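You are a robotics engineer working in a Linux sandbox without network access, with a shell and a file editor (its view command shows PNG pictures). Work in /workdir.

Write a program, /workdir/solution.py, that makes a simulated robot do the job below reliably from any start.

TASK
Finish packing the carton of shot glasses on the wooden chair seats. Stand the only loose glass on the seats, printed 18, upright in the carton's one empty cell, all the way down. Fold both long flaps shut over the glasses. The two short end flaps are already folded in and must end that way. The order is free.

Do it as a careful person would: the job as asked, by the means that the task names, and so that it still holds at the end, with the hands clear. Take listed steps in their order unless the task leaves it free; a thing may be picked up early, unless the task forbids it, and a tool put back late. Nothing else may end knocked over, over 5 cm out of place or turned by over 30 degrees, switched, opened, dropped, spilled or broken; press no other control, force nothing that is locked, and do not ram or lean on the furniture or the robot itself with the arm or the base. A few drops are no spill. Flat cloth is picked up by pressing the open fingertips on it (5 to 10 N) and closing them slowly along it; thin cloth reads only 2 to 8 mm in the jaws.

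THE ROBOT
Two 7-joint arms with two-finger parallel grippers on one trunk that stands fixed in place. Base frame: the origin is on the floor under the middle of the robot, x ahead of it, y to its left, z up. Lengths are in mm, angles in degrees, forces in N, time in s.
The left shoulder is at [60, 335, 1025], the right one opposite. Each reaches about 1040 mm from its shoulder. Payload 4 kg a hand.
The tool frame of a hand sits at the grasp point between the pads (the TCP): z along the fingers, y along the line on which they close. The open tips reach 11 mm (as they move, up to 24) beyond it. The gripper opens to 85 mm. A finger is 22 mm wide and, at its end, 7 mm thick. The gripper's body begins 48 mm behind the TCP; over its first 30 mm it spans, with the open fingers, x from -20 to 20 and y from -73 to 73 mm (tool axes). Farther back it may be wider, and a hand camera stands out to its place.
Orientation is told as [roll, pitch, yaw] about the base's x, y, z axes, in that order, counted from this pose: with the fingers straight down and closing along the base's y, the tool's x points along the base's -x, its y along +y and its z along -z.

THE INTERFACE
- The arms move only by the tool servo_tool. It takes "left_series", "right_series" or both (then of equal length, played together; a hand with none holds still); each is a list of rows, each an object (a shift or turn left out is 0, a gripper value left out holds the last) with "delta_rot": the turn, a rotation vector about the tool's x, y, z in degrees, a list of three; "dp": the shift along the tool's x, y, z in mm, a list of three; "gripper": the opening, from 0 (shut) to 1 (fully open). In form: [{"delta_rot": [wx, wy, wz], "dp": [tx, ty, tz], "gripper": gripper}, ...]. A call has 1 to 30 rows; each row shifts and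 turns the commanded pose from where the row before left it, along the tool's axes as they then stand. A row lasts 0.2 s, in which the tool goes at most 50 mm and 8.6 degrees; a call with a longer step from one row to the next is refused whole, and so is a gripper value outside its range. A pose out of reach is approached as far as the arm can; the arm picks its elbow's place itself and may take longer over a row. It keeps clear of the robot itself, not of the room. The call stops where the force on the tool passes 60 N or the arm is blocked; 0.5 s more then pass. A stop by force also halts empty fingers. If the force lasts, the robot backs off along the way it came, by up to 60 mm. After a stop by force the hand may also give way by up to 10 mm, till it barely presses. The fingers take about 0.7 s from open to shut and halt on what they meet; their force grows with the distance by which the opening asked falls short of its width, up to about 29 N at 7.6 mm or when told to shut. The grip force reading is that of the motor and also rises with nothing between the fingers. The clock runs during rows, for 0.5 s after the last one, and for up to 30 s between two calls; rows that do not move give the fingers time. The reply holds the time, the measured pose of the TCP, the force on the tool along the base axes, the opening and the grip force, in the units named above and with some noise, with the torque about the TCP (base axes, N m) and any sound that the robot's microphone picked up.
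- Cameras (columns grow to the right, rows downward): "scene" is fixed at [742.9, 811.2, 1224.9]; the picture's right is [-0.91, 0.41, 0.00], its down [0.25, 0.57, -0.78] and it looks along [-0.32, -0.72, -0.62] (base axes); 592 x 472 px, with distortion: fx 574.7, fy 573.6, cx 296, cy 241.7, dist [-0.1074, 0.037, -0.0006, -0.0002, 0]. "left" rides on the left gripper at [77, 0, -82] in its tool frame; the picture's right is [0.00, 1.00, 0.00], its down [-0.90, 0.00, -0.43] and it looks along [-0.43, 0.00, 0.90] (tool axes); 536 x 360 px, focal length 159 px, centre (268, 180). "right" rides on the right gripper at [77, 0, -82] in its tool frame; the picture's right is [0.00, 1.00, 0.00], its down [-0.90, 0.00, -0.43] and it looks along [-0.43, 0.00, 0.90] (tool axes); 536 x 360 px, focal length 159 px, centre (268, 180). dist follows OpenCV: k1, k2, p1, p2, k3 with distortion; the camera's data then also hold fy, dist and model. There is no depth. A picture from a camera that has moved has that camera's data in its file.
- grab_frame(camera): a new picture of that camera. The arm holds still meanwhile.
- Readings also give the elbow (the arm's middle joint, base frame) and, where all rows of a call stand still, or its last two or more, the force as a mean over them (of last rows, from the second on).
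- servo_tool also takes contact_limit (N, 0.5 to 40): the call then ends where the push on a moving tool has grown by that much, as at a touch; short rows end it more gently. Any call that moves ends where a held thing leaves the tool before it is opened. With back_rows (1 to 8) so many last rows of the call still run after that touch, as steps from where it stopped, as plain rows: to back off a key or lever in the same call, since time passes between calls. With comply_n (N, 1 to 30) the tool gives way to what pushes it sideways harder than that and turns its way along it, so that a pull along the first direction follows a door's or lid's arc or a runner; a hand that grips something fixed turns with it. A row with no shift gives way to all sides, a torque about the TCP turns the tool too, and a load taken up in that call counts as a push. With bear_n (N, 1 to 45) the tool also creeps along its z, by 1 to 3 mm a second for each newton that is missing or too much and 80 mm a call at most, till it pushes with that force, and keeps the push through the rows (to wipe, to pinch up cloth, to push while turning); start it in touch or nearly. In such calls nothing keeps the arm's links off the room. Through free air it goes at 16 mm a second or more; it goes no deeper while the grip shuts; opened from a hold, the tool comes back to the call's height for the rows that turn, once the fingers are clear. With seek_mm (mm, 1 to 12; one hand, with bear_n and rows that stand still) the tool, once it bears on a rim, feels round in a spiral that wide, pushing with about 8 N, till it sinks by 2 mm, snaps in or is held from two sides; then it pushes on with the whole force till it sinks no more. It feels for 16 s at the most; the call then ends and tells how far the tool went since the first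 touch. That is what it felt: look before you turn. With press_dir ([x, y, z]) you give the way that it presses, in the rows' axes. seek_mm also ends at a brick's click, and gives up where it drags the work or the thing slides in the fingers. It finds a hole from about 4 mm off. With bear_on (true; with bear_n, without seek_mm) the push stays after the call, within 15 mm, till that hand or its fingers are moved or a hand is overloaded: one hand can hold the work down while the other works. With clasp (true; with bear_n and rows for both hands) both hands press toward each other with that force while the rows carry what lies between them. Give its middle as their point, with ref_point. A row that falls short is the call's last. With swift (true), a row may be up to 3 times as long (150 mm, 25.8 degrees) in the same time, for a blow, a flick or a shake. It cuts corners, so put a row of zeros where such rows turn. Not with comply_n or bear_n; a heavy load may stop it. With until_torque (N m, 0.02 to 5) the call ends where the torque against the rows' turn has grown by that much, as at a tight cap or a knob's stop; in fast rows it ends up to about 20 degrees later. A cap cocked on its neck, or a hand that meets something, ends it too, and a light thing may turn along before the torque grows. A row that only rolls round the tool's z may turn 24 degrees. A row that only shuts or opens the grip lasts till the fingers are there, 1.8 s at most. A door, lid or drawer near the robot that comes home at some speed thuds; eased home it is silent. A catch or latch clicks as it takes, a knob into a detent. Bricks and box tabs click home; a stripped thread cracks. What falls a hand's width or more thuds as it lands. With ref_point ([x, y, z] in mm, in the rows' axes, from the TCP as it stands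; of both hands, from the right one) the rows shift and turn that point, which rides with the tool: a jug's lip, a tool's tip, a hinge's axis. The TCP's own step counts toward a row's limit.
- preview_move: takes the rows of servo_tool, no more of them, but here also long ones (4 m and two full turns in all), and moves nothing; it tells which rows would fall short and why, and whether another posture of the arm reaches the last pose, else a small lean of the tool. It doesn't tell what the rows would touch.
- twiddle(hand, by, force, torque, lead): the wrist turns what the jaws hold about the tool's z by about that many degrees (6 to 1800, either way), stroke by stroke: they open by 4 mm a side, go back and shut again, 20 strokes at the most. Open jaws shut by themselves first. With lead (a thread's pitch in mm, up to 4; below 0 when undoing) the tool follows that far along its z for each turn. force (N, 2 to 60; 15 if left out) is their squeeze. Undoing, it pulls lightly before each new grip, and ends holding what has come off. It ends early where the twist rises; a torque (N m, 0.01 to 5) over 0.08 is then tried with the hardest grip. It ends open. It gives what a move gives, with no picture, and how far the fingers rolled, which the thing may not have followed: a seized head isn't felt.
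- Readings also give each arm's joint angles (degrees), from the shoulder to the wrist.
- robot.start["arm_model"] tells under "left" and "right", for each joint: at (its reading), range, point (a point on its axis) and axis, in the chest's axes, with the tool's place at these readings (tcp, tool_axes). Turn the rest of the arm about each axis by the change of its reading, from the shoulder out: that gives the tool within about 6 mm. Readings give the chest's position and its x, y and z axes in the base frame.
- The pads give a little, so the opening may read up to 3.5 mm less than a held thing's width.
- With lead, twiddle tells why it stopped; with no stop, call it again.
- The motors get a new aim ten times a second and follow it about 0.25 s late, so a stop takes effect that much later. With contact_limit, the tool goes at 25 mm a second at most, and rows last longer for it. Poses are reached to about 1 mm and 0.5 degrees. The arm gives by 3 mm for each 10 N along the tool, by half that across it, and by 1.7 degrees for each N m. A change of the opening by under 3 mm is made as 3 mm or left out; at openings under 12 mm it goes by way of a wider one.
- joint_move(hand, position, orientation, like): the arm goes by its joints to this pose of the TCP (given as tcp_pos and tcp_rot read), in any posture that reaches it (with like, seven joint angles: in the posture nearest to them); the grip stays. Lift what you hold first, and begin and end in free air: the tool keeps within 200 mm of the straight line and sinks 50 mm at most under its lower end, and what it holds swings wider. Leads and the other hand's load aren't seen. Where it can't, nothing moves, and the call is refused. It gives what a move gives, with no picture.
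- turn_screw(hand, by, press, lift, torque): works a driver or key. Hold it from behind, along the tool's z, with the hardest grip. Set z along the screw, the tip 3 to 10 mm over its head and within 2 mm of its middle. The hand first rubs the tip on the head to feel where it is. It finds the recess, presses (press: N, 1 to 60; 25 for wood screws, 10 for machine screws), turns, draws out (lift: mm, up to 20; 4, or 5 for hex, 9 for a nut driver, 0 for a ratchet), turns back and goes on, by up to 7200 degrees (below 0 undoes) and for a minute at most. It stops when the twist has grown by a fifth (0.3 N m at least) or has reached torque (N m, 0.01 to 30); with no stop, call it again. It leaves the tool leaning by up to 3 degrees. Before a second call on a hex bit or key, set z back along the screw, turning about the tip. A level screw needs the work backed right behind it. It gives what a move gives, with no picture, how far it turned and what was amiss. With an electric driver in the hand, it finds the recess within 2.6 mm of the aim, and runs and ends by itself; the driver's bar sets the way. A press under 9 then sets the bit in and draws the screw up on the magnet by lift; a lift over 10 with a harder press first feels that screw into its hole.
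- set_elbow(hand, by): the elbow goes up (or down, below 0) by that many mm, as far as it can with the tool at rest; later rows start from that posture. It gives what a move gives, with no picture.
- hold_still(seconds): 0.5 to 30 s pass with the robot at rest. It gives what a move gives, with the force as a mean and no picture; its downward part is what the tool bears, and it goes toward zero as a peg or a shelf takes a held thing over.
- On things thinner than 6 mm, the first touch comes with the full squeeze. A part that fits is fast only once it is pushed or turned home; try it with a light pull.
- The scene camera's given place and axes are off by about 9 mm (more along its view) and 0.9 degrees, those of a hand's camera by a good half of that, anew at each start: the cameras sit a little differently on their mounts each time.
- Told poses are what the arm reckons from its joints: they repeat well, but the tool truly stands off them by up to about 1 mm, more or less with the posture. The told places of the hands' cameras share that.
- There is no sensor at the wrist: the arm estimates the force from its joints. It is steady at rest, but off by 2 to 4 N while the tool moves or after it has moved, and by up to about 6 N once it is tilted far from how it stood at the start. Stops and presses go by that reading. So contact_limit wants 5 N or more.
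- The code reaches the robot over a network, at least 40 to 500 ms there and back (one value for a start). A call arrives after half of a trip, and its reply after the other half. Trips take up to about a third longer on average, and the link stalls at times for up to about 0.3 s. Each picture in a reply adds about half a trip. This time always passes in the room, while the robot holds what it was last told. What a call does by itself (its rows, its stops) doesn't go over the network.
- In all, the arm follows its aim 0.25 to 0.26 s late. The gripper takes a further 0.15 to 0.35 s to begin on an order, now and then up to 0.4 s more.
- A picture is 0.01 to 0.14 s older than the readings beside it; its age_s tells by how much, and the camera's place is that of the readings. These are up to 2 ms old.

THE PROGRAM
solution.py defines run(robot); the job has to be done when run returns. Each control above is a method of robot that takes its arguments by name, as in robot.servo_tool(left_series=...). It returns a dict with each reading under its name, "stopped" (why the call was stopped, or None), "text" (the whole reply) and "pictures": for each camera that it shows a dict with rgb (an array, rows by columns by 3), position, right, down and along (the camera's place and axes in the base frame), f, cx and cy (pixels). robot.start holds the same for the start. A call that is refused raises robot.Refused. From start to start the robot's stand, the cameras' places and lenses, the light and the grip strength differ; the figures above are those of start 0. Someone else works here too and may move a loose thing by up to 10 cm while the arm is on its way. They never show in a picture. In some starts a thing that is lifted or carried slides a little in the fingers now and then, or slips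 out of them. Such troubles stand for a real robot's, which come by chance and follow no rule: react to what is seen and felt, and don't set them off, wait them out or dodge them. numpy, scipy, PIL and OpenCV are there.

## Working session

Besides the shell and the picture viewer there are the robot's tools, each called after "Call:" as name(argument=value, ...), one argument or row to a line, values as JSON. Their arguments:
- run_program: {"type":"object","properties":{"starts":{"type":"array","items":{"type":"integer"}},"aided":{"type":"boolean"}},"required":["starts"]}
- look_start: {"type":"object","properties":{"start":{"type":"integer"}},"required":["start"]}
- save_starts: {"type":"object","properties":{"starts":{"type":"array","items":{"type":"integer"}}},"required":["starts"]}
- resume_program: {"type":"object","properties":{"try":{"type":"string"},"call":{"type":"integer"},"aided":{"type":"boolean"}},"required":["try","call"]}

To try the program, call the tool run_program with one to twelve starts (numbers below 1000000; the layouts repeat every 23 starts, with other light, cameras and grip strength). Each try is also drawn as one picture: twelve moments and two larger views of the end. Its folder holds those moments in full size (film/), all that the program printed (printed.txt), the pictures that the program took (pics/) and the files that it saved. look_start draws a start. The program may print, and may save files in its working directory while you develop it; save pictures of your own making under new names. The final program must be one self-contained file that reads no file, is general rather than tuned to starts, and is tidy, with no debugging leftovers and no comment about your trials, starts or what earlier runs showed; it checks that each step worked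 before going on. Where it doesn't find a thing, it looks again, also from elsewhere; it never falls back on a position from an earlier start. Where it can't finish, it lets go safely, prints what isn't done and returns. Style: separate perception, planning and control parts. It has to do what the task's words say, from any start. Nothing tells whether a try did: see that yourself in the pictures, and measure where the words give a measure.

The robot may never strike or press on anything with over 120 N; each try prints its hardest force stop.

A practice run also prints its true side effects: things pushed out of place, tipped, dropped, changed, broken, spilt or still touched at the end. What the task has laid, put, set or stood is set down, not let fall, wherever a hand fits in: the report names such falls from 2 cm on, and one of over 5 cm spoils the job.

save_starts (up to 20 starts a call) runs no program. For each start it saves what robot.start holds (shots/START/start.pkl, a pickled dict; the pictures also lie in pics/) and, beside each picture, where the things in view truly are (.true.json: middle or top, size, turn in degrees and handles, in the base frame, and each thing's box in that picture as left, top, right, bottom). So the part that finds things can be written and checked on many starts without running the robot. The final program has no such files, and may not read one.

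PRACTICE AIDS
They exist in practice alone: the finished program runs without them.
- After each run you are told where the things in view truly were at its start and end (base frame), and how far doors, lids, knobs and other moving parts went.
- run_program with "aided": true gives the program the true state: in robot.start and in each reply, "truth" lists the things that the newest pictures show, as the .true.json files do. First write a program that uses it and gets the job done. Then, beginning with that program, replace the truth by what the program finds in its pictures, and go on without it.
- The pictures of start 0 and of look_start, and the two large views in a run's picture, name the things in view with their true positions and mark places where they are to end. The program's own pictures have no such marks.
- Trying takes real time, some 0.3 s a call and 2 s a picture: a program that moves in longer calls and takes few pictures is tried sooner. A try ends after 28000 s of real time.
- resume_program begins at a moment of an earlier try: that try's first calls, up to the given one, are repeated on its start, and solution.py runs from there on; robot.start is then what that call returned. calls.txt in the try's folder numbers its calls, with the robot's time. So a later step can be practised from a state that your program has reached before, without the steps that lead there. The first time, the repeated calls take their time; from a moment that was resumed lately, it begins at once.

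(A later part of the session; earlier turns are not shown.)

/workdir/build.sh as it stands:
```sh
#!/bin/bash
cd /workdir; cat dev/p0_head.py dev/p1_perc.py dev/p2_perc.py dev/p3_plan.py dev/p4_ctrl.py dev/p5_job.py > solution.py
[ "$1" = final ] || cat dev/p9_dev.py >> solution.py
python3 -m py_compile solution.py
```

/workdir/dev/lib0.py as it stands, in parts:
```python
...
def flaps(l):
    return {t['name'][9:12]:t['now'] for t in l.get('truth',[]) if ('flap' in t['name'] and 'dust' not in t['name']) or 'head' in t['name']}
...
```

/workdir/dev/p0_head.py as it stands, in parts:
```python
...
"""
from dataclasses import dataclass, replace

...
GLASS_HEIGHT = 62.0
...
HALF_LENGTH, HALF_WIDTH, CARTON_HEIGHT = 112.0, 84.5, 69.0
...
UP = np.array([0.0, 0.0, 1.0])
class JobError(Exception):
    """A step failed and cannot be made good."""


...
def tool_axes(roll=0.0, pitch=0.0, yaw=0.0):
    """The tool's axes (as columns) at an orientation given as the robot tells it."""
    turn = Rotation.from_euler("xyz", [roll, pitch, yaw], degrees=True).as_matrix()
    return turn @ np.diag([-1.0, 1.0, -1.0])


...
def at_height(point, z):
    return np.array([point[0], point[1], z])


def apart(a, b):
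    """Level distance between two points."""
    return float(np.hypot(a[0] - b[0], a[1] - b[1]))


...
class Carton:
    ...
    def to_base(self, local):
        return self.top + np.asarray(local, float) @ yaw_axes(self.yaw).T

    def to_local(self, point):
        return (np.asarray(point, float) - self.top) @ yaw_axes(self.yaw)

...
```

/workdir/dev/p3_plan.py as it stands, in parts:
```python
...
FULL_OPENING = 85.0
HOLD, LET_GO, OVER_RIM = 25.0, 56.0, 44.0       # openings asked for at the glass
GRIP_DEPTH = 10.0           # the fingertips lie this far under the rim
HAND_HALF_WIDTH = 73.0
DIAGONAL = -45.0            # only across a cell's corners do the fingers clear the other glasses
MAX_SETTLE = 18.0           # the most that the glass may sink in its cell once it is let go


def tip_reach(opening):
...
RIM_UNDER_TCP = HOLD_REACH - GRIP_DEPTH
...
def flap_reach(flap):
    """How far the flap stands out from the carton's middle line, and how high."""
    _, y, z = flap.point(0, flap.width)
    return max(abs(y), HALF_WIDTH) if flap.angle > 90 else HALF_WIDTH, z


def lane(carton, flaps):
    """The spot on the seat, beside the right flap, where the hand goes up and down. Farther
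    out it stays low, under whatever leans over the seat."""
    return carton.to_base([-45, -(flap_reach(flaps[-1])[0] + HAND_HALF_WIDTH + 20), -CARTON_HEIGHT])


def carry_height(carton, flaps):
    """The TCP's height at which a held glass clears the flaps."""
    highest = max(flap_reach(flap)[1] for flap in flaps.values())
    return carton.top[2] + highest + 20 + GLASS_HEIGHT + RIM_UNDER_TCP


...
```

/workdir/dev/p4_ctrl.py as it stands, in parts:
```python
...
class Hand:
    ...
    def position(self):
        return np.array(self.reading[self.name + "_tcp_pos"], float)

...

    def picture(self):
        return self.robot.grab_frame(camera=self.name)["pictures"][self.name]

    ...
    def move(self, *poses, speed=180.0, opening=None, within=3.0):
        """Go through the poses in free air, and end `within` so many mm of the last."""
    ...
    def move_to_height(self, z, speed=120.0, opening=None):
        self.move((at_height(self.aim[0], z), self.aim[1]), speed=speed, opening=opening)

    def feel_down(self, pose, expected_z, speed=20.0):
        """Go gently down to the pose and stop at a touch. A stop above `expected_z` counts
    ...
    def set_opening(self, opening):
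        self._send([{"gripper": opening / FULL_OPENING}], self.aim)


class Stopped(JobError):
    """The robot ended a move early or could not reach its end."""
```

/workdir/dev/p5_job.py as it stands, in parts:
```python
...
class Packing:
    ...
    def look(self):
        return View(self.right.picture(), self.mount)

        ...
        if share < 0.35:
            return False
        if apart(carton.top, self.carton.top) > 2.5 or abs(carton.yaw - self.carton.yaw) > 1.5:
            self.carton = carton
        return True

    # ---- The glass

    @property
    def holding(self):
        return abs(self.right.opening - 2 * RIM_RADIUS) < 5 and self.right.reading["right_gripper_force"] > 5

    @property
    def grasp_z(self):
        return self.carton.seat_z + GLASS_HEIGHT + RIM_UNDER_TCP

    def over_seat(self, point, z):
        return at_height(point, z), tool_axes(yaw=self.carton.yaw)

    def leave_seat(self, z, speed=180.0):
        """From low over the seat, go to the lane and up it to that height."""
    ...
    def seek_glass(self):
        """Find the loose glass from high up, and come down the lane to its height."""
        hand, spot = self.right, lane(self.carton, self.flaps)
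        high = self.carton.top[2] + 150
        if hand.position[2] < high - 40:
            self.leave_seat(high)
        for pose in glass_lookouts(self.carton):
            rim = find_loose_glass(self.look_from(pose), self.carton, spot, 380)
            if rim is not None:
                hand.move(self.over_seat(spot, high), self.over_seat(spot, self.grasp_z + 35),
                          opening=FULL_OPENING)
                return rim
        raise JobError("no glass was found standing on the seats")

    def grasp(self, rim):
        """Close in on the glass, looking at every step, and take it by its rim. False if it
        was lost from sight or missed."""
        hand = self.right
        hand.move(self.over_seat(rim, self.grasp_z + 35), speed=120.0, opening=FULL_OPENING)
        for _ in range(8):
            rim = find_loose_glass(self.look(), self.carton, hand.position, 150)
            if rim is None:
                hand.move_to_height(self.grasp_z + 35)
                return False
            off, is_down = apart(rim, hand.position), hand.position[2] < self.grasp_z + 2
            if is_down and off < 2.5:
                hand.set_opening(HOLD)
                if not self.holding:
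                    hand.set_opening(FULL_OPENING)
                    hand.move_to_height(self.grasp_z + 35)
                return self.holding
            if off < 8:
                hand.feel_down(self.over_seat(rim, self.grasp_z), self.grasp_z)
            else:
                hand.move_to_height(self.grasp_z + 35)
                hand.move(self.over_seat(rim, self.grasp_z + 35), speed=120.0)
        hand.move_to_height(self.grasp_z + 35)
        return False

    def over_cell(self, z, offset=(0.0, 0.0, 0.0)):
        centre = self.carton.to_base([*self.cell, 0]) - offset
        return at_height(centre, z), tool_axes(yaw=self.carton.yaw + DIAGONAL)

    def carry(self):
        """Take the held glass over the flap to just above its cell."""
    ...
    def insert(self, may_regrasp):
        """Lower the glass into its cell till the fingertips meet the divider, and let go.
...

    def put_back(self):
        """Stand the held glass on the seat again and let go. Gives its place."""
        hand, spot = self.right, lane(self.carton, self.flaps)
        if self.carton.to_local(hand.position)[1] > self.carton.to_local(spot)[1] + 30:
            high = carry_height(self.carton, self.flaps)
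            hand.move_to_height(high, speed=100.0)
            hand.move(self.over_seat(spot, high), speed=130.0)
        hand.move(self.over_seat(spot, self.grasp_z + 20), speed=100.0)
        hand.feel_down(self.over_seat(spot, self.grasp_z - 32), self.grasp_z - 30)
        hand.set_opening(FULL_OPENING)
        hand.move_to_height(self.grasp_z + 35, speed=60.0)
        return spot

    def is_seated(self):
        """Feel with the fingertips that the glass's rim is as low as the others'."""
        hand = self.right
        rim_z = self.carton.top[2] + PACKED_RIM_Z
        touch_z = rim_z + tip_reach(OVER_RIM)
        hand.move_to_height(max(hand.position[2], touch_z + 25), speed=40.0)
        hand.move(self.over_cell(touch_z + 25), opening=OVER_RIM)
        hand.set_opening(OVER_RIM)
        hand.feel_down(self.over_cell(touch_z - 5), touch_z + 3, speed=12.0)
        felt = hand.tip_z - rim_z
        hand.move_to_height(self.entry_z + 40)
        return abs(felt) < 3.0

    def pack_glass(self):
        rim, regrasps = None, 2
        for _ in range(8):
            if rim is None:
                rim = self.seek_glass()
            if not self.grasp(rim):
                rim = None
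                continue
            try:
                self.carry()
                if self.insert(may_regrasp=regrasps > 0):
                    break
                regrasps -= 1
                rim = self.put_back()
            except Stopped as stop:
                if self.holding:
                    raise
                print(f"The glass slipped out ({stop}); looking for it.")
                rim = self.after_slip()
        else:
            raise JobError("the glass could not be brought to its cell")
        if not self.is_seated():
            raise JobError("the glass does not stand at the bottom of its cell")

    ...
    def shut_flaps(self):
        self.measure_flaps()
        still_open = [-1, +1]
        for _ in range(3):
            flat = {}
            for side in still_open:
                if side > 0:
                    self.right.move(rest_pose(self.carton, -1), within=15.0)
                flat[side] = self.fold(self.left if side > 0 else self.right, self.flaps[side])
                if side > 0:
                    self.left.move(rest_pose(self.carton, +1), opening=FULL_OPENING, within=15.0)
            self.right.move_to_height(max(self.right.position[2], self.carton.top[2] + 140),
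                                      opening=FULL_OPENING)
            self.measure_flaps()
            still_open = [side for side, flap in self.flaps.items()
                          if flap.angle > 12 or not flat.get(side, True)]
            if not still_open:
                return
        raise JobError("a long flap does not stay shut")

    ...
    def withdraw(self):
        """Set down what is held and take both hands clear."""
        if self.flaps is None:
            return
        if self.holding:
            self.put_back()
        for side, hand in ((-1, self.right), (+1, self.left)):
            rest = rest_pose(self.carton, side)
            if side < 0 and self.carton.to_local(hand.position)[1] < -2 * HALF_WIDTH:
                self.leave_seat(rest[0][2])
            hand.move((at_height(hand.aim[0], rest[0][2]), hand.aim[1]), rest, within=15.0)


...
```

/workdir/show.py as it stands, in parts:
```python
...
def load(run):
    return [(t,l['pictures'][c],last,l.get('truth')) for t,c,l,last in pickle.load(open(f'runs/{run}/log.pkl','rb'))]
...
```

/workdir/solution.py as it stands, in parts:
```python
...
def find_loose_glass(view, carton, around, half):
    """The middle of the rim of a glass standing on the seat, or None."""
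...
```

```bash
cd /workdir && cat runs/008_start24/trace.txt | head -80; ls runs/008_start24 runs/008_start24/film runs/008_start24/pics
```

```text
   = search_carton (Carton(top=array([483. , 115.2, 441. ]), yaw=np.int64(0)), 0.8573590517044067)
   = search_carton (Carton(top=array([484.7, 125.2, 445.4]), yaw=np.int64(0)), 0.7991101741790771)
1 move<survey 3.2 l [402.6, 355.4, 741.1] [0.0, -0.1, 0.0] F [-0.2, 0.4, -1.0] o 85.2 0.1  []
2 move<look_from<survey 5.5 r [522.7, 115.2, 601.7] [-0.1, 0.0, -0.1] F [-0.1, 0.2, -2.4] o 85.2 0.1  []
3 pic look_from<survey
   = search_carton (Carton(top=array([485.3, 119.4, 440.6]), yaw=np.int64(0)), 0.6907979846000671)
4 move<look_from<survey 8.9 r [495.8, 93.8, 575.7] [-0.1, 0.0, -45.0] F [-1.3, 0.9, -0.3] o 85.2 0.1  []
5 pic look_from<survey
6 move<look_from<survey 11.8 r [474.9, 54.9, 584.9] [-0.1, 0.1, -100.0] F [0.1, 1.0, -1.5] o 85.2 0.0  []
7 pic look_from<survey
8 move<look_from<survey 14.8 r [475.9, 109.0, 585.8] [0.1, 19.9, -44.8] F [1.0, -0.9, -2.2] o 85.2 0.1  []
9 pic look_from<survey
10 move<look_from<survey 17.8 r [465.2, 108.5, 594.3] [22.1, 0.0, -45.1] F [1.1, -0.3, -0.8] o 85.2 0.1  []
11 pic look_from<survey
12 move<look_from<survey 20.7 r [504.9, 69.7, 610.8] [0.1, -17.8, -45.1] F [0.3, -0.1, -0.7] o 85.2 0.0  []
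13 pic look_from<survey
   = fit_carton (Carton(top=array([490.4, 119.8, 450.4]), yaw=-0.021152929004671514), array([-1. ,  6.7, -1.1, -0.1,  0. ,  0.4]), np.float64(0.8604651162790697))
   = find_empty_cell (-27.5, 0.0)
   = find_flaps {-1: Flap(side=-1, width=100.0, angle=111.0), 1: Flap(side=1, width=66.5, angle=109.5)}
14 move<look_from<seek_glass<pack_glass 25.0 r [460.8, -85.5, 599.3] [-0.2, -0.1, -45.0] F [0.2, 0.7, -0.4] o 85.2 0.1  []
15 pic look_from<seek_glass<pack_glass
   = find_loose_glass [ 440.1 -200.7  442.4]
16 move<seek_glass<pack_glass 28.6 r [445.3, -92.3, 489.5] [0.0, -0.1, 0.1] F [-0.7, 0.7, -0.8] o 85.2 0.1  []
17 move<grasp<pack_glass 31.2 r [440.5, -200.4, 489.5] [0.0, -0.1, 0.1] F [1.5, 0.4, -1.5] o 85.2 0.0  []
18 pic grasp<pack_glass
   = find_loose_glass [ 520.2 -252.4  442.4]
19 move<move_to_height<grasp<pack_glass 32.9 r [440.6, -200.4, 489.6] [0.0, -0.1, 0.1] F [1.5, 0.5, -1.5] o 85.2 0.0  []
20 move<grasp<pack_glass 34.5 r [519.8, -252.6, 489.2] [0.1, 0.0, 0.1] F [1.0, 0.4, -1.8] o 85.2 0.1  []
21 pic grasp<pack_glass
   = find_loose_glass [ 519.6 -252.1  442.4]
22 feel_down<grasp<pack_glass 37.8 r [519.2, -252.0, 454.4] [0.0, -0.1, 0.1] F [0.1, 0.0, -1.6] o 85.2 0.1  []
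23 pic grasp<pack_glass
   = find_loose_glass [ 519.9 -252.2  442.5]
24 set_opening<grasp<pack_glass 40.2 r [519.4, -252.1, 455.2] [-0.2, 0.1, 0.1] F [-0.4, -0.4, 1.7] o 50.3 41.8  []
25 move<leave_seat<carry<pack_glass 44.9 r [446.6, -93.1, 638.8] [-0.2, 0.2, 0.0] F [-0.3, 0.9, -2.4] o 50.3 41.9  []
26 move<carry<pack_glass 47.6 r [463.6, 119.1, 638.7] [0.1, 0.3, -44.9] F [0.9, 0.1, -1.9] o 50.3 41.5  []
27 pic carry<pack_glass
   = fit_carton (Carton(top=array([490.3, 119.9, 450.4]), yaw=-0.0029800717541355643), array([-1. ,  6.7, -1.1, -0.1,  0. ,  0.4]), np.float64(0.7441860465116279))
   = track_carton True
28 move<carry<pack_glass 50.5 r [463.4, 120.0, 535.8] [0.0, 0.2, -44.9] F [-0.3, 0.4, -1.6] o 50.3 42.0  []
29 pic held_offset<w<insert<pack_glass
   = held_offset [  0.5  -0.5 -12.1]
30 move<insert<pack_glass 52.3 r [463.4, 120.1, 530.6] [0.0, 0.2, -45.4] F [-0.1, 1.5, -2.4] o 50.3 41.7  []
31 feel_down<insert<pack_glass 57.1 r [463.8, 120.6, 462.4] [0.1, 0.2, -44.9] F [0.6, 0.1, -1.6] o 50.3 41.5 stopped in row 19 (right hand): the force on the tool changed by as much as was  []
32 set_opening<insert<pack_glass 58.6 r [462.7, 120.2, 462.6] [0.1, 0.2, -44.9] F [0.7, 0.1, -2.2] o 56.4 0.1  []
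33 move<move_to_height<is_seated<w 60.3 r [462.8, 120.0, 493.2] [0.1, 0.2, -44.9] F [-0.3, 0.5, -1.6] o 56.4 0.0  []
34 move<is_seated<w<pack_glass 61.8 r [462.8, 120.1, 492.8] [-0.1, -0.3, -45.4] F [-0.4, 0.5, -1.2] o 44.4 0.0  []
35 set_opening<is_seated<w<pack_glass 62.9 r [462.9, 120.2, 492.9] [-0.1, -0.3, -45.4] F [-0.4, 0.5, -1.2] o 44.4 0.1  []
36 feel_down<is_seated<w<pack_glass 66.5 r [462.5, 120.0, 469.3] [-0.1, -0.3, -45.4] F [-0.2, 0.0, 0.4] o 44.4 0.0 stopped in row 13 (right hand): the force on the tool changed by as much as was  []
37 move<move_to_height<is_seated<w 68.3 r [462.9, 119.2, 575.3] [-0.1, 0.2, -44.9] F [0.4, 1.5, -2.0] o 44.4 0.1  []
   = is_seated True
38 move<look_from<measure_flaps<m 69.5 r [501.0, 95.4, 584.8] [-0.1, 0.3, -44.8] F [1.3, 0.9, -1.5] o 44.4 0.2  []
39 pic look_from<measure_flaps<m<shut_flaps
40 move<look_from<measure_flaps<m 72.1 r [531.2, 120.0, 610.5] [0.1, 0.1, 0.3] F [0.0, 0.6, -1.8] o 44.4 0.0  []
41 pic look_from<measure_flaps<m<shut_flaps
   = fit_carton (Carton(top=array([490.5, 119.6, 450.4]), yaw=-0.05681697708336864), array([-1. ,  6.7, -1.1, -0.1,  0. ,  0.4]), np.float64(0.7906976744186046))
   = track_carton True
   = flaps {-1: Flap(side=-1, width=100.0, angle=111.0), 1: Flap(side=1, width=66.5, angle=111.0)}
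42 move<fold<w<shut_flaps 74.7 r [490.0, -34.5, 594.7] [0.1, -0.1, 0.2] F [-0.3, 1.5, -1.3] o 0.0 30.5  []
43 move<fold<w<shut_flaps 80.3 r [490.3, 116.2, 485.5] [-0.2, 0.1, 0.2] F [0.1, 0.9, -2.2] o 0.0 30.7  []
44 feel_down<fold<w<shut_flaps 82.6 r [490.9, 116.7, 477.8] [-0.1, 0.0, 0.2] F [0.2, 0.9, -0.6] o 0.0 32.0 stopped in row 7 (right hand): the force on the tool changed by as much as was a ['heard']
45 move<move_to_height<fold<w 84.5 r [490.2, 115.9, 593.8] [-0.1, 0.0, 0.1] F [0.2, 0.7, -1.8] o 0.0 30.5  []
   = fold True
46 move<shut_flaps 87.1 r [408.9, -120.1, 749.9] [0.1, -0.3, -0.3] F [1.6, 0.3, -1.1] o 0.0 30.4  []
47 move<fold<w<shut_flaps 89.8 l [490.6, 262.2, 561.0] [0.0, -0.1, -0.2] F [-1.0, -0.9, -1.0] o 0.0 34.5  []
48 move<fold<w<shut_flaps 93.9 l [490.2, 155.9, 482.2] [0.0, 0.0, -0.2] F [0.2, -0.2, 0.4] o 0.0 33.4  []
49 feel_down<fold<w<shut_flaps 95.8 l [491.1, 156.3, 477.9] [0.0, -0.1, -0.2] F [-1.3, -1.1, 1.3] o 0.0 31.7 stopped in row 5 (left hand): the force on the tool changed by as much as was as ['heard']
50 move<move_to_height<fold<w 97.5 l [491.2, 155.7, 561.1] [-0.1, -0.2, -0.2] F [-0.3, -0.1, -1.6] o 0.0 33.5  []
   = fold True
51 move<shut_flaps 100.8 l [410.6, 358.5, 751.1] [0.3, 0.1, 0.2] F [0.5, -0.9, -1.8] o 85.2 0.0  []
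52 move<move_to_height<shut_flaps 102.9 r [409.2, -119.8, 749.7] [-0.1, -0.2, -0.3] F [1.0, 0.7, -1.2] o 85.2 0.1  []
53 move<look_from<measure_flaps<m 105.5 r [500.0, 94.6, 584.3] [-0.1, -0.2, -45.5] F [-0.2, 0.2, -2.0] o 85.2 0.1  []
54 pic look_from<measure_flaps<m<shut_flaps
55 move<look_from<measure_flaps<m 108.3 r [531.1, 119.7, 609.4] [0.0, -0.1, 0.1] F [-0.1, 0.8, -1.9] o 85.2 0.0  []
56 pic look_from<measure_flaps<m<shut_flaps
   = track_carton False
   = flaps {-1: Flap(side=-1, width=100.0, angle=6.0), 1: Flap(side=1, width=66.5, angle=9.0)}
57 move<withdraw 112.2 r [410.4, -120.7, 750.3] [0.1, -0.2, -0.1] F [1.0, 0.4, -1.2] o 85.2 0.0  []
58 move<withdraw 114.2 l [409.0, 359.4, 750.7] [-0.1, -0.2, 0.2] F [0.6, 0.4, -1.0] o 85.2 0.1  []
runs/008_start24:
calls.txt
film
film.png
log.pkl
pics
printed.txt
solution.py
trace.txt

runs/008_start24/film:
00_0s.png
01_12s.png
02_18s.png
03_31s.png
04_45s.png
05_57s.png
06_63s.png
07_75s.png
08_87s.png
09_101s.png
10_108s.png
11_114s.png

runs/008_start24/pics:
000_left.json
000_left.png
000_right.json
000_right.png
000_scene.json
000_scene.png
004_right.json
004_right.png
006_right.json
006_right.png
009_right.json
009_right.png
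011_right.json
011_right.png
014_right.json
014_right.png
016_right.json
016_right.png
019_right.json
019_right.png
023_right.json
023_right.png
026_right.json
026_right.png
029_right.json
029_right.png
034_right.json
034_right.png
037_right.json
037_right.png
050_right.json
050_right.png
052_right.json
052_right.png
070_right.json
070_right.png
073_right.json
073_right.png
```

View /workdir/runs/008_start24/film.png

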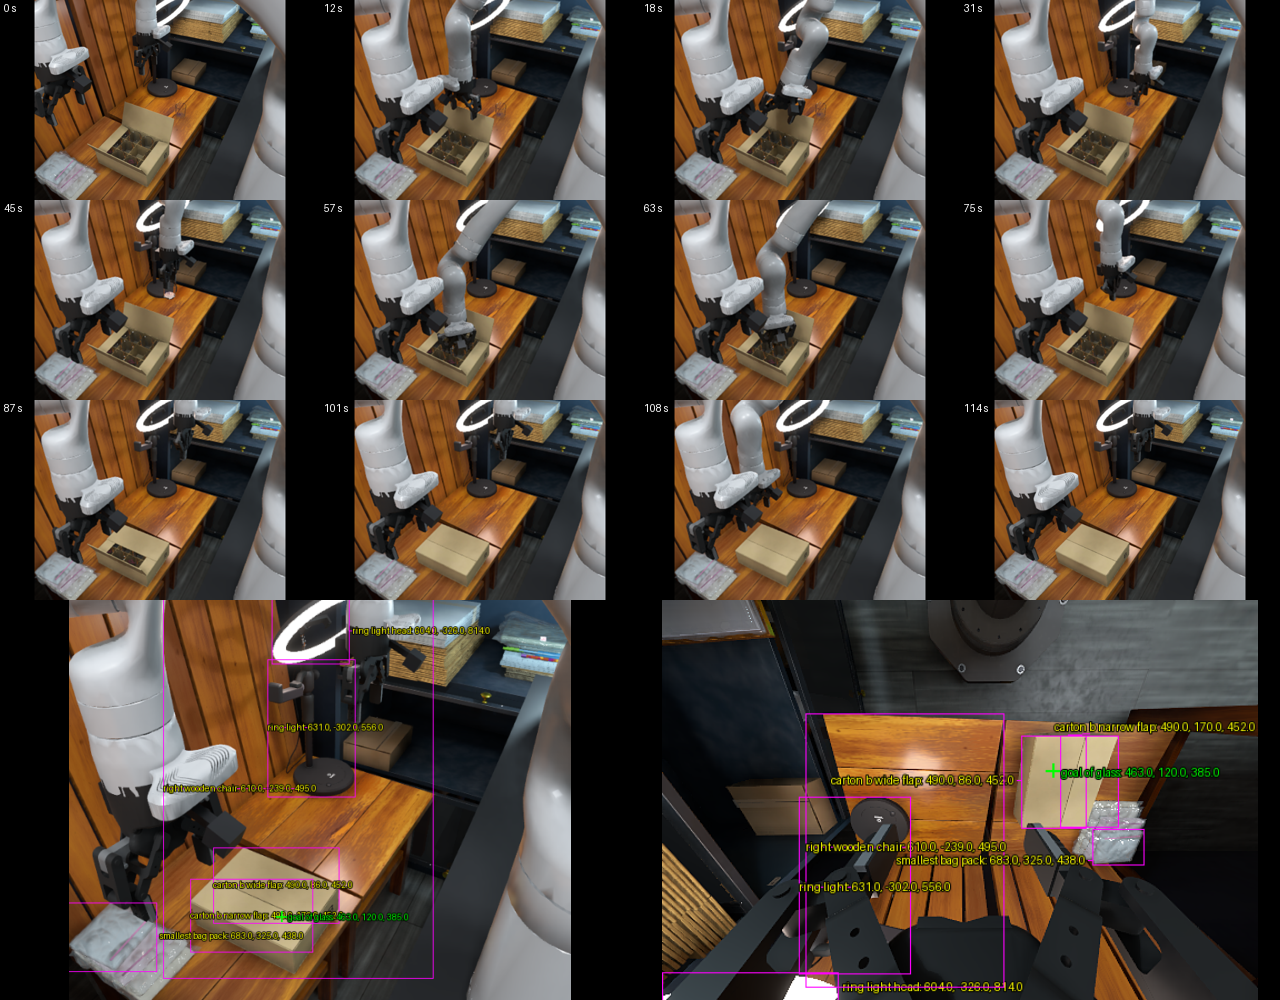

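```bash
cd /workdir; python3 - <<'E'
import pickle
log=pickle.load(open('runs/008_start24/log.pkl','rb'))
for i,(n,t,r) in enumerate(log):
    if 13<=i<=25 and n!='grab_frame': print(i+1,t,r['right_tcp_pos'],r['right_elbow'],r['right_joint angles'],r['right_force'],r['right_ft_torque'], r.get('heard'))
E
```

```text
14 move<look_from<seek_glass<pack_glass [460.8, -85.5, 599.3] [389.9, -144.9, 1208.9] [30.2, 64.1, -1.7, 98.9, 5.8, 17.3, 98.5] [0.2, 0.7, -0.4] [-0.16, -0.13, 0.13] None
16 move<seek_glass<pack_glass [445.3, -92.3, 489.5] [422.9, -135.2, 1110.0] [29.0, 78.4, -3.6, 94.2, 26.4, 8.1, 124.2] [-0.7, 0.7, -0.8] [-0.1, -0.35, -0.09] None
17 move<grasp<pack_glass [440.5, -200.4, 489.5] [448.9, -197.0, 1113.0] [19.6, 77.8, 1.3, 104.0, 33.1, -2.3, 127.7] [1.5, 0.4, -1.5] [-0.08, 0.04, 0.11] None
19 move<move_to_height<grasp<pack_glass [440.6, -200.4, 489.6] [448.9, -197.0, 1113.0] [19.6, 77.8, 1.3, 104.0, 33.1, -2.3, 127.7] [1.5, 0.5, -1.5] [-0.09, 0.05, 0.11] None
20 move<grasp<pack_glass [519.8, -252.6, 489.2] [472.1, -304.0, 1104.9] [4.4, 79.1, -7.4, 91.3, 36.8, 12.1, 138.1] [1.0, 0.4, -1.8] [-0.01, 0.03, 0.13] None
22 feel_down<grasp<pack_glass [519.2, -252.0, 454.4] [477.0, -298.1, 1072.1] [5.2, 83.6, -6.4, 87.9, 37.4, 10.6, 137.2] [0.1, 0.0, -1.6] [-0.02, -0.2, 0.05] None
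24 set_opening<grasp<pack_glass [519.4, -252.1, 455.2] [477.0, -298.1, 1072.1] [5.1, 83.6, -6.7, 87.6, 37.4, 11.3, 137.3] [-0.4, -0.4, 1.7] [0.01, -0.2, 0.03] None
25 move<leave_seat<carry<pack_glass [446.6, -93.1, 638.8] [388.8, -184.8, 1243.0] [24.7, 59.0, -10.0, 103.5, 25.9, 20.0, 125.6] [-0.3, 0.9, -2.4] [-0.1, -0.08, 0.02] None
26 move<carry<pack_glass [463.6, 119.1, 638.7] [333.0, -50.1, 1180.0] [46.5, 68.4, -2.7, 69.2, 3.2, 42.3, 85.3] [0.9, 0.1, -1.9] [-0.11, 0.09, -0.2] None
```

```bash
cd /workdir && cp -r dev dev_v1 && python3 - <<'E'
import re
def sub(path, old, new, n=1):
    s=open(path).read()
    assert s.count(old)>=1, (path, old)
    if n==1: assert s.count(old)==1, (path, old, s.count(old))
    open(path,'w').write(s.replace(old,new))

sub('dev/p0_head.py','from dataclasses import dataclass, replace','from dataclasses import dataclass')
sub('dev/p0_head.py','''    """A step failed and cannot be made good."""
''','''    """A step failed."""


class Stopped(JobError):
    """The robot ended a move early, could not reach its end, or lost what it held."""
''')
sub('dev/p4_ctrl.py','''class Stopped(JobError):
    """The robot ended a move early or could not reach its end."""


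''','')
sub('dev/p4_ctrl.py','''    def picture(self):''','''    @property
    def lean(self):
        return np.degrees(np.arccos(min(1.0, -self.axes[2, 2])))

    def picture(self):''')

sub('dev/p3_plan.py','''HAND_HALF_WIDTH = 73.0
''','''HAND_HALF_WIDTH = 73.0
WRIST_LENGTH = 310.0        # from the TCP back to where the forearm begins
LANE_X = -45.0
HOVER = 35.0                # over the grasp, the open fingers pass above a standing glass
''')
sub('dev/p3_plan.py','''    return carton.to_base([-45, -(flap_reach(flaps[-1])[0] + HAND_HALF_WIDTH + 20), -CARTON_HEIGHT])
''','''    out = flap_reach(flaps[-1])[0] + HAND_HALF_WIDTH + 20
    return carton.to_base([LANE_X, -out, -CARTON_HEIGHT])


def grasp_pose(carton, rim, height=0.0):
    """The pose that takes a glass standing on the seat, or is that high above it. Beyond the
    lane the hand leans back, so that the forearm stays off the lamp at the back of the seat."""
    beyond = carton.to_local(rim)[0] - LANE_X - 3
    lean = np.degrees(np.arcsin(np.clip(beyond / WRIST_LENGTH, 0.0, 0.45)))
    axes = tool_axes(pitch=-lean, yaw=carton.yaw)
    top = at_height(rim, carton.seat_z + GLASS_HEIGHT)
    return top - RIM_UNDER_TCP * axes[:, 2] + height * UP, axes
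''')

s=open('dev/p5_job.py').read()
a=s.index('    def grasp(self, rim):'); b=s.index('    def over_cell(')
s=s[:a]+'''    def grasp(self, rim):
        """Close in on the glass, looking at every step, and take it by its rim. False if it
        was lost from sight or missed."""
        hand = self.right
        hand.move(grasp_pose(self.carton, rim, HOVER), speed=120.0, opening=FULL_OPENING)
        for _ in range(8):
            rim = find_loose_glass(self.look(), self.carton, hand.position, 150)
            if rim is None:
                break
            pose = grasp_pose(self.carton, rim)
            off = apart(pose[0], hand.position)
            if off < 2.5 and hand.position[2] < pose[0][2] + 2:
                hand.set_opening(HOLD)
                if self.holding:
                    return True
                hand.set_opening(FULL_OPENING)
                break
            if off < 8:
                hand.feel_down(pose, pose[0][2])
            else:
                hand.move_to_height(self.grasp_z + HOVER)
                hand.move(grasp_pose(self.carton, rim, HOVER), speed=120.0)
        hand.move_to_height(self.grasp_z + HOVER)
        return False

'''+s[b:]
s=s.replace('self.grasp_z + 35','self.grasp_z + HOVER')
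a=s.index('    def put_back(self):'); b=s.index('    def is_seated(')
s=s[:a]+'''    def set_down(self):
        """Stand the held glass on the seat, in the lane, and let go. Gives its place."""
        hand, spot = self.right, lane(self.carton, self.flaps)
        if self.is_over_carton:
            high = carry_height(self.carton, self.flaps)
            hand.move_to_height(high, speed=100.0)
            hand.move(self.over_seat(spot, high), speed=130.0)
        axes, low = hand.aim[1], self.grasp_z + 20
        hand.move((at_height(hand.aim[0], max(low, hand.position[2])), axes),
                  (at_height(spot, low), axes), speed=100.0)
        hand.feel_down((at_height(spot, self.grasp_z - 32), axes), self.grasp_z - 30, speed=12.0)
        hand.set_opening(FULL_OPENING)
        hand.move_to_height(self.grasp_z + HOVER, speed=60.0)
        return spot

'''+s[b:]
s=s.replace('''    def over_seat(self, point, z):''','''    @property
    def is_over_carton(self):
        return self.carton.to_local(self.right.position)[1] > -HALF_WIDTH - HAND_HALF_WIDTH

    def over_seat(self, point, z):''')
s=s.replace('''                self.carry()
                if self.insert(may_regrasp=regrasps > 0):
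                    break
                regrasps -= 1
                rim = self.put_back()
''','''                if self.right.lean < 1.5:
                    self.carry()
                    if self.insert(may_regrasp=regrasps > 0):
                        break
                    regrasps -= 1
                rim = self.set_down()
''')
s=s.replace('self.put_back()','self.set_down()')
s=s.replace('flap.angle > 12 or','flap.angle > 20 or')
s=s.replace("if side < 0 and self.carton.to_local(hand.position)[1] < -2 * HALF_WIDTH:","if side < 0 and not self.is_over_carton:")
open('dev/p5_job.py','w').write(s)
E
./build.sh && grep -n "is_over_carton\|set_down" solution.py
```

```text
715:    def is_over_carton(self):
812:    def set_down(self):
815:        if self.is_over_carton:
854:                rim = self.set_down()
929:            self.set_down()
932:            if side < 0 and not self.is_over_carton:
```

Call:
run_program(
  starts=[24,0,2,3,4,5],
)

```text
start 24: the program ran to its end; ended at 115 s after 55 calls; force stops 0; side effects: none; picture: runs/009_start24/film.png
truly, at the start (base frame, mm): glass middle [440.0, -200.0, 413.0], turned 180.0 degrees; carton B second row middle cell top [463.0, 120.0, 385.0], turned 180.0 degrees; carton b wide flap middle [490.0, 18.0, 499.0], turned to 112.0 degrees (shut 0.0, open 170.0); carton b narrow flap middle [490.0, 216.0, 483.0], turned to 112.0 degrees (shut 0.0, open 170.0); ring light head middle [602.0, -335.0, 813.0], turned to 0.0 degrees (shut -55.0, open 8.0); right wooden chair middle [610.0, -239.0, 495.0], turned 178.0 degrees; glass middle [518.0, 65.0, 416.0], turned -115.0 degrees; glass middle [573.0, 65.0, 416.0], turned -33.0 degrees; carton b far dust flap middle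 [581.0, 120.0, 450.0], turned to -0.0 degrees (shut 0.0, open 125.0); glass middle [463.0, 65.0, 416.0], turned -173.0 degrees; glass middle [408.0, 65.0, 416.0], turned -18.0 degrees; carton b near dust flap middle [399.0, 120.0, 450.0], turned to -0.0 degrees (shut 0.0, open 125.0); glass middle [518.0, 120.0, 416.0], turned -118.0 degrees; divider middle [490.0, 120.0, 413.0], turned 180.0 degrees; glass middle [573.0, 120.0, 416.0], turned 96.0 degrees; ring light middle [628.0, -309.0, 556.0], turned 180.0 degrees
truly, at the end (base frame, mm): glass middle [463.0, 121.0, 416.0], turned 135.0 degrees; carton B second row middle cell top [463.0, 120.0, 385.0], turned 180.0 degrees; carton b wide flap middle [490.0, 86.0, 452.0], turned to -0.0 degrees (shut 0.0, open 170.0); carton b narrow flap middle [490.0, 170.0, 452.0], turned to -0.0 degrees (shut 0.0, open 170.0); ring light head middle [602.0, -335.0, 813.0], turned to 0.0 degrees (shut -55.0, open 8.0); carton b near dust flap middle [399.0, 120.0, 450.0], turned to -0.0 degrees (shut 0.0, open 125.0); glass middle [408.0, 175.0, 416.0], turned 120.0 degrees; glass middle [408.0, 65.0, 416.0], turned -18.0 degrees; glass middle [463.0, 175.0, 416.0], turned 37.0 degrees; glass middle [463.0, 65.0, 416.0], turned -173.0 degrees; glass middle [518.0, 65.0, 416.0], turned -115.0 degrees; glass middle [518.0, 175.0, 416.0], turned -109.0 degrees; right wooden chair middle [610.0, -239.0, 495.0], turned 178.0 degrees; smallest bag pack middle [683.0, 325.0, 438.0]; glass middle [408.0, 120.0, 416.0], turned -144.0 degrees; ring light middle [628.0, -309.0, 556.0], turned 180.0 degrees
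truly, parts that move: carton b wide flap turns from 0 (shut) to 170 (open) degrees: 112 at the start, -0 to 112 on the way, -0 at the end; carton b narrow flap turns from 0 (shut) to 170 (open) degrees: 112 at the start, -0 to 112 on the way, -0 at the end; ring light head turns from -55 (shut) to 8 (open) degrees: 0 at the start, 0 to 0 on the way, 0 at the end; carton b far dust flap turns from 0 (shut) to 125 (open) degrees: -0 at the start, -0 to -0 on the way, -0 at the end; carton b near dust flap turns from 0 (shut) to 125 (open) degrees: -0 at the start, -0 to -0 on the way, -0 at the end; ring light power button slides from 0 (shut) to 2 (open) mm: -0 at the start, -0 to -0 on the way, -0 at the end
Done: the glass stands in its cell and both long flaps are shut.

start 0: the program ran to its end; ended at 105 s after 55 calls; force stops 0; side effects: none; picture: runs/009_start0/film.png
truly, at the start (base frame, mm): glass middle [490.0, -250.0, 413.0], turned 180.0 degrees; carton b wide flap middle [540.0, -32.0, 499.0], turned to 112.0 degrees (shut 0.0, open 170.0); carton b narrow flap middle [540.0, 166.0, 483.0], turned to 112.0 degrees (shut 0.0, open 170.0); ring light head middle [652.0, -385.0, 813.0], turned to 0.0 degrees (shut -55.0, open 8.0); carton b near dust flap middle [449.0, 70.0, 450.0], turned to -0.0 degrees (shut 0.0, open 125.0); glass middle [458.0, 125.0, 416.0], turned 120.0 degrees; glass middle [513.0, 125.0, 416.0], turned 37.0 degrees; glass middle [568.0, 125.0, 416.0], turned -109.0 degrees; glass middle [458.0, 70.0, 416.0], turned -144.0 degrees; divider middle [540.0, 70.0, 413.0], turned 180.0 degrees; glass middle [623.0, 125.0, 416.0], turned 33.0 degrees; carton b far dust flap middle [631.0, 70.0,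 450.0], turned to -0.0 degrees (shut 0.0, open 125.0); carton middle [540.0, 70.0, 416.0], turned 180.0 degrees; glass middle [568.0, 70.0, 416.0], turned -118.0 degrees; smallest bag pack middle [733.0, 275.0, 438.0]; short bag pack middle [720.0, 270.0, 422.0], turned -94.0 degrees
truly, at the end (base frame, mm): glass middle [513.0, 70.0, 416.0], turned 135.0 degrees; carton b wide flap middle [540.0, 36.0, 452.0], turned to -0.0 degrees (shut 0.0, open 170.0); carton b narrow flap middle [540.0, 120.0, 452.0], turned to -0.0 degrees (shut 0.0, open 170.0); ring light head middle [652.0, -385.0, 813.0], turned to 0.0 degrees (shut -55.0, open 8.0); glass middle [645.0, 600.0, 781.0], turned -85.0 degrees; glass middle [715.0, 600.0, 781.0], turned -73.0 degrees; carton b near dust flap middle [449.0, 70.0, 450.0], turned to -0.0 degrees (shut 0.0, open 125.0); glass middle [458.0, 15.0, 416.0], turned -18.0 degrees; glass middle [458.0, 125.0, 416.0], turned 120.0 degrees; glass middle [513.0, 125.0, 416.0], turned 37.0 degrees; glass middle [513.0, 15.0, 416.0], turned -173.0 degrees; glass middle [568.0, 125.0, 416.0], turned -109.0 degrees; glass middle [568.0, 15.0, 416.0], turned -115.0 degrees; right wooden chair middle [660.0, -289.0, 495.0], turned 178.0 degrees; smallest bag pack middle [733.0, 275.0, 438.0]; glass middle [458.0, 70.0, 416.0], turned -144.0 degrees
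truly, parts that move: carton b wide flap turns from 0 (shut) to 170 (open) degrees: 112 at the start, -0 to 112 on the way, -0 at the end; carton b narrow flap turns from 0 (shut) to 170 (open) degrees: 112 at the start, -0 to 112 on the way, -0 at the end; ring light head turns from -55 (shut) to 8 (open) degrees: 0 at the start, 0 to 0 on the way, 0 at the end; carton b near dust flap turns from 0 (shut) to 125 (open) degrees: -0 at the start, -0 to -0 on the way, -0 at the end; carton b far dust flap turns from 0 (shut) to 125 (open) degrees: -0 at the start, -0 to -0 on the way, -0 at the end; ring light power button slides from 0 (shut) to 2 (open) mm: -0 at the start, -0 to -0 on the way, -0 at the end
Done: the glass stands in its cell and both long flaps are shut.

start 2: the program ran to its end; ended at 94 s after 55 calls; force stops 0; side effects: none; picture: runs/009_start2/film.png
truly, at the start (base frame, mm): glass middle [490.0, -200.0, 413.0], turned 180.0 degrees; carton B second row middle cell top [513.0, 120.0, 385.0], turned 180.0 degrees; carton b wide flap middle [540.0, 18.0, 499.0], turned to 112.0 degrees (shut 0.0, open 170.0); carton b narrow flap middle [540.0, 216.0, 483.0], turned to 112.0 degrees (shut 0.0, open 170.0); ring light head middle [652.0, -335.0, 813.0], turned to 0.0 degrees (shut -55.0, open 8.0); right wooden chair middle [660.0, -239.0, 495.0], turned 178.0 degrees; carton b near dust flap middle [449.0, 120.0, 450.0], turned to -0.0 degrees (shut 0.0, open 125.0); ring light middle [678.0, -309.0, 556.0], turned 180.0 degrees; glass middle [458.0, 175.0, 416.0], turned 120.0 degrees; glass middle [513.0, 175.0, 416.0], turned 37.0 degrees; glass middle [513.0, 65.0, 416.0], turned -173.0 degrees; glass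 middle [568.0, 65.0, 416.0], turned -115.0 degrees; glass middle [458.0, 65.0, 416.0], turned -18.0 degrees; glass middle [568.0, 175.0, 416.0], turned -109.0 degrees; glass middle [623.0, 65.0, 416.0], turned -33.0 degrees; glass middle [458.0, 120.0, 416.0], turned -144.0 degrees
truly, at the end (base frame, mm): glass middle [512.0, 121.0, 416.0], turned 135.0 degrees; carton B second row middle cell top [513.0, 120.0, 385.0], turned 180.0 degrees; carton b wide flap middle [540.0, 86.0, 452.0], turned to -0.0 degrees (shut 0.0, open 170.0); carton b narrow flap middle [540.0, 170.0, 452.0], turned to -0.0 degrees (shut 0.0, open 170.0); ring light head middle [652.0, -335.0, 813.0], turned to 0.0 degrees (shut -55.0, open 8.0); carton b near dust flap middle [449.0, 120.0, 450.0], turned to -0.0 degrees (shut 0.0, open 125.0); glass middle [458.0, 175.0, 416.0], turned 120.0 degrees; glass middle [458.0, 65.0, 416.0], turned -18.0 degrees; glass middle [513.0, 175.0, 416.0], turned 37.0 degrees; glass middle [513.0, 65.0, 416.0], turned -173.0 degrees; glass middle [568.0, 175.0, 416.0], turned -109.0 degrees; glass middle [568.0, 65.0, 416.0], turned -115.0 degrees; right wooden chair middle [660.0, -239.0, 495.0], turned 178.0 degrees; smallest bag pack middle [733.0, 325.0, 438.0]; glass middle [458.0, 120.0, 416.0], turned -144.0 degrees; ring light middle [678.0, -309.0, 556.0], turned 180.0 degrees
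truly, parts that move: carton b wide flap turns from 0 (shut) to 170 (open) degrees: 112 at the start, -0 to 112 on the way, -0 at the end; carton b narrow flap turns from 0 (shut) to 170 (open) degrees: 112 at the start, -0 to 112 on the way, -0 at the end; ring light head turns from -55 (shut) to 8 (open) degrees: 0 at the start, 0 to 0 on the way, 0 at the end; carton b near dust flap turns from 0 (shut) to 125 (open) degrees: -0 at the start, -0 to -0 on the way, -0 at the end; carton b far dust flap turns from 0 (shut) to 125 (open) degrees: -0 at the start, -0 to -0 on the way, -0 at the end
Done: the glass stands in its cell and both long flaps are shut.

start 3: the program ran to its end; ended at 93 s after 55 calls; force stops 0; side effects: none; picture: runs/009_start3/film.png
truly, at the start (base frame, mm): glass middle [490.0, -250.0, 413.0], turned 180.0 degrees; carton B second row middle cell top [513.0, 70.0, 385.0], turned 180.0 degrees; carton b wide flap middle [540.0, -32.0, 499.0], turned to 112.0 degrees (shut 0.0, open 170.0); carton b narrow flap middle [540.0, 166.0, 483.0], turned to 112.0 degrees (shut 0.0, open 170.0); ring light head middle [652.0, -385.0, 813.0], turned to 0.0 degrees (shut -55.0, open 8.0); carton b near dust flap middle [449.0, 70.0, 450.0], turned to -0.0 degrees (shut 0.0, open 125.0); glass middle [513.0, 125.0, 416.0], turned 37.0 degrees; glass middle [458.0, 125.0, 416.0], turned 120.0 degrees; glass middle [568.0, 125.0, 416.0], turned -109.0 degrees; carton b far dust flap middle [631.0, 70.0, 450.0], turned to -0.0 degrees (shut 0.0, open 125.0); divider middle [540.0, 70.0, 413.0], turned 180.0 degrees; glass middle [458.0, 70.0, 416.0], turned -144.0 degrees; glass middle [623.0, 125.0, 416.0], turned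 33.0 degrees; glass middle [568.0, 70.0, 416.0], turned -118.0 degrees; carton middle [540.0, 70.0, 416.0], turned 180.0 degrees; glass middle [623.0, 70.0, 416.0], turned 96.0 degrees
truly, at the end (base frame, mm): glass middle [513.0, 70.0, 416.0], turned 130.0 degrees; carton B second row middle cell top [513.0, 70.0, 385.0], turned 180.0 degrees; carton b wide flap middle [540.0, 36.0, 452.0], turned to -0.0 degrees (shut 0.0, open 170.0); carton b narrow flap middle [540.0, 120.0, 452.0], turned to -0.0 degrees (shut 0.0, open 170.0); ring light head middle [652.0, -385.0, 813.0], turned to 0.0 degrees (shut -55.0, open 8.0); carton b near dust flap middle [449.0, 70.0, 450.0], turned to -0.0 degrees (shut 0.0, open 125.0); glass middle [458.0, 15.0, 416.0], turned -18.0 degrees; glass middle [458.0, 125.0, 416.0], turned 120.0 degrees; glass middle [513.0, 15.0, 416.0], turned -173.0 degrees; glass middle [513.0, 125.0, 416.0], turned 37.0 degrees; glass middle [568.0, 15.0, 416.0], turned -115.0 degrees; glass middle [568.0, 125.0, 416.0], turned -109.0 degrees; right wooden chair middle [660.0, -289.0, 495.0], turned 178.0 degrees; glass middle [458.0, 70.0, 416.0], turned -144.0 degrees; smallest bag pack middle [733.0, 275.0, 438.0]; glass middle [623.0, 15.0, 416.0], turned -33.0 degrees
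truly, parts that move: carton b wide flap turns from 0 (shut) to 170 (open) degrees: 112 at the start, -0 to 112 on the way, -0 at the end; carton b narrow flap turns from 0 (shut) to 170 (open) degrees: 112 at the start, -0 to 112 on the way, -0 at the end; ring light head turns from -55 (shut) to 8 (open) degrees: 0 at the start, 0 to 0 on the way, 0 at the end; carton b near dust flap turns from 0 (shut) to 125 (open) degrees: -0 at the start, -0 to -0 on the way, -0 at the end; carton b far dust flap turns from 0 (shut) to 125 (open) degrees: -0 at the start, -0 to -0 on the way, -0 at the end; ring light power button slides from 0 (shut) to 2 (open) mm: -0 at the start, -0 to -0 on the way, -0 at the end
Done: the glass stands in its cell and both long flaps are shut.

start 4: the program ran to its end; ended at 103 s after 55 calls; force stops 0; side effects: none; picture: runs/009_start4/film.png
truly, at the start (base frame, mm): glass middle [440.0, -200.0, 413.0], turned 180.0 degrees; carton B second row middle cell top [463.0, 120.0, 385.0], turned 180.0 degrees; carton b wide flap middle [490.0, 18.0, 499.0], turned to 112.0 degrees (shut 0.0, open 170.0); carton b narrow flap middle [490.0, 216.0, 483.0], turned to 112.0 degrees (shut 0.0, open 170.0); ring light head middle [602.0, -335.0, 813.0], turned to 0.0 degrees (shut -55.0, open 8.0); smallest bag pack middle [683.0, 325.0, 438.0]; short bag pack middle [670.0, 320.0, 422.0], turned -94.0 degrees; medium bag pack middle [660.0, 317.0, 406.0], turned -88.0 degrees; long bag pack middle [656.0, 315.0, 390.0], turned -92.0 degrees; right wooden chair middle [610.0, -239.0, 495.0], turned 178.0 degrees; left wooden chair middle [628.0, 184.0, 495.0], turned 178.0 degrees; ring light middle [628.0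, -309.0, 556.0], turned 180.0 degrees; glass middle [518.0, 175.0, 416.0], turned -109.0 degrees; glass middle [573.0, 175.0, 416.0], turned 33.0 degrees; glass middle [463.0, 175.0, 416.0], turned 37.0 degrees; carton b far dust flap middle [581.0, 120.0, 450.0], turned to -0.0 degrees (shut 0.0, open 125.0)
truly, at the end (base frame, mm): carton B second row middle cell top [463.0, 120.0, 385.0], turned 180.0 degrees; carton b wide flap middle [490.0, 86.0, 452.0], turned to -0.0 degrees (shut 0.0, open 170.0); carton b narrow flap middle [490.0, 170.0, 452.0], turned to -0.0 degrees (shut 0.0, open 170.0); ring light head middle [602.0, -335.0, 813.0], turned to 0.0 degrees (shut -55.0, open 8.0); carton b near dust flap middle [399.0, 120.0, 450.0], turned to -0.0 degrees (shut 0.0, open 125.0); glass middle [408.0, 175.0, 416.0], turned 120.0 degrees; glass middle [408.0, 65.0, 416.0], turned -18.0 degrees; glass middle [463.0, 175.0, 416.0], turned 37.0 degrees; glass middle [463.0, 65.0, 416.0], turned -173.0 degrees; glass middle [518.0, 175.0, 416.0], turned -109.0 degrees; glass middle [518.0, 65.0, 416.0], turned -115.0 degrees; right wooden chair middle [610.0, -239.0, 495.0], turned 178.0 degrees; smallest bag pack middle [683.0, 325.0, 438.0]; glass middle [408.0, 120.0, 416.0], turned -144.0 degrees; short bag pack middle [670.0, 320.0, 422.0], turned -94.0 degrees; glass middle [573.0, 175.0, 416.0], turned 33.0 degrees
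truly, parts that move: carton b wide flap turns from 0 (shut) to 170 (open) degrees: 112 at the start, -0 to 112 on the way, -0 at the end; carton b narrow flap turns from 0 (shut) to 170 (open) degrees: 112 at the start, -0 to 112 on the way, -0 at the end; ring light head turns from -55 (shut) to 8 (open) degrees: 0 at the start, 0 to 0 on the way, 0 at the end; carton b far dust flap turns from 0 (shut) to 125 (open) degrees: -0 at the start, -0 to -0 on the way, -0 at the end; carton b near dust flap turns from 0 (shut) to 125 (open) degrees: -0 at the start, -0 to -0 on the way, -0 at the end; ring light power button slides from 0 (shut) to 2 (open) mm: -0 at the start, -0 to -0 on the way, -0 at the end
Done: the glass stands in its cell and both long flaps are shut.

start 5: the program ran to its end; ended at 105 s after 55 calls; force stops 0; side effects: none; picture: runs/009_start5/film.png
truly, at the start (base frame, mm): glass middle [490.0, -200.0, 413.0], turned 180.0 degrees; carton B second row middle cell top [513.0, 120.0, 385.0], turned 180.0 degrees; carton b wide flap middle [540.0, 18.0, 499.0], turned to 112.0 degrees (shut 0.0, open 170.0); carton b narrow flap middle [540.0, 216.0, 483.0], turned to 112.0 degrees (shut 0.0, open 170.0); ring light head middle [652.0, -335.0, 813.0], turned to 0.0 degrees (shut -55.0, open 8.0); carton b near dust flap middle [449.0, 120.0, 450.0], turned to -0.0 degrees (shut 0.0, open 125.0); glass middle [458.0, 175.0, 416.0], turned 120.0 degrees; glass middle [513.0, 175.0, 416.0], turned 37.0 degrees; glass middle [568.0, 175.0, 416.0], turned -109.0 degrees; carton b far dust flap middle [631.0, 120.0, 450.0], turned to -0.0 degrees (shut 0.0, open 125.0); glass middle [458.0, 120.0, 416.0], turned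 -144.0 degrees; divider middle [540.0, 120.0, 413.0], turned 180.0 degrees; glass middle [568.0, 120.0, 416.0], turned -118.0 degrees; carton middle [540.0, 120.0, 416.0], turned 180.0 degrees; glass middle [623.0, 175.0, 416.0], turned 33.0 degrees; glass middle [513.0, 65.0, 416.0], turned -173.0 degrees
truly, at the end (base frame, mm): glass middle [512.0, 121.0, 416.0], turned 129.0 degrees; carton B second row middle cell top [513.0, 120.0, 385.0], turned 180.0 degrees; carton b wide flap middle [540.0, 86.0, 452.0], turned to -0.0 degrees (shut 0.0, open 170.0); carton b narrow flap middle [540.0, 170.0, 452.0], turned to -0.0 degrees (shut 0.0, open 170.0); ring light head middle [652.0, -335.0, 813.0], turned to 0.0 degrees (shut -55.0, open 8.0); carton b near dust flap middle [449.0, 120.0, 450.0], turned to -0.0 degrees (shut 0.0, open 125.0); glass middle [458.0, 65.0, 416.0], turned -18.0 degrees; glass middle [458.0, 175.0, 416.0], turned 120.0 degrees; glass middle [513.0, 65.0, 416.0], turned -173.0 degrees; glass middle [513.0, 175.0, 416.0], turned 37.0 degrees; glass middle [568.0, 65.0, 416.0], turned -115.0 degrees; glass middle [568.0, 175.0, 416.0], turned -109.0 degrees; right wooden chair middle [660.0, -239.0, 495.0], turned 178.0 degrees; smallest bag pack middle [733.0, 325.0, 438.0]; glass middle [458.0, 120.0, 416.0], turned -144.0 degrees; ring light middle [678.0, -309.0, 556.0], turned 180.0 degrees
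truly, parts that move: carton b wide flap turns from 0 (shut) to 170 (open) degrees: 112 at the start, -0 to 112 on the way, -0 at the end; carton b narrow flap turns from 0 (shut) to 170 (open) degrees: 112 at the start, -0 to 112 on the way, -0 at the end; ring light head turns from -55 (shut) to 8 (open) degrees: 0 at the start, 0 to 0 on the way, 0 at the end; carton b near dust flap turns from 0 (shut) to 125 (open) degrees: -0 at the start, -0 to -0 on the way, -0 at the end; carton b far dust flap turns from 0 (shut) to 125 (open) degrees: -0 at the start, -0 to -0 on the way, -0 at the end; ring light power button slides from 0 (shut) to 2 (open) mm: -0 at the start, -0 to -0 on the way, -0 at the end
Done: the glass stands in its cell and both long flaps are shut.
```

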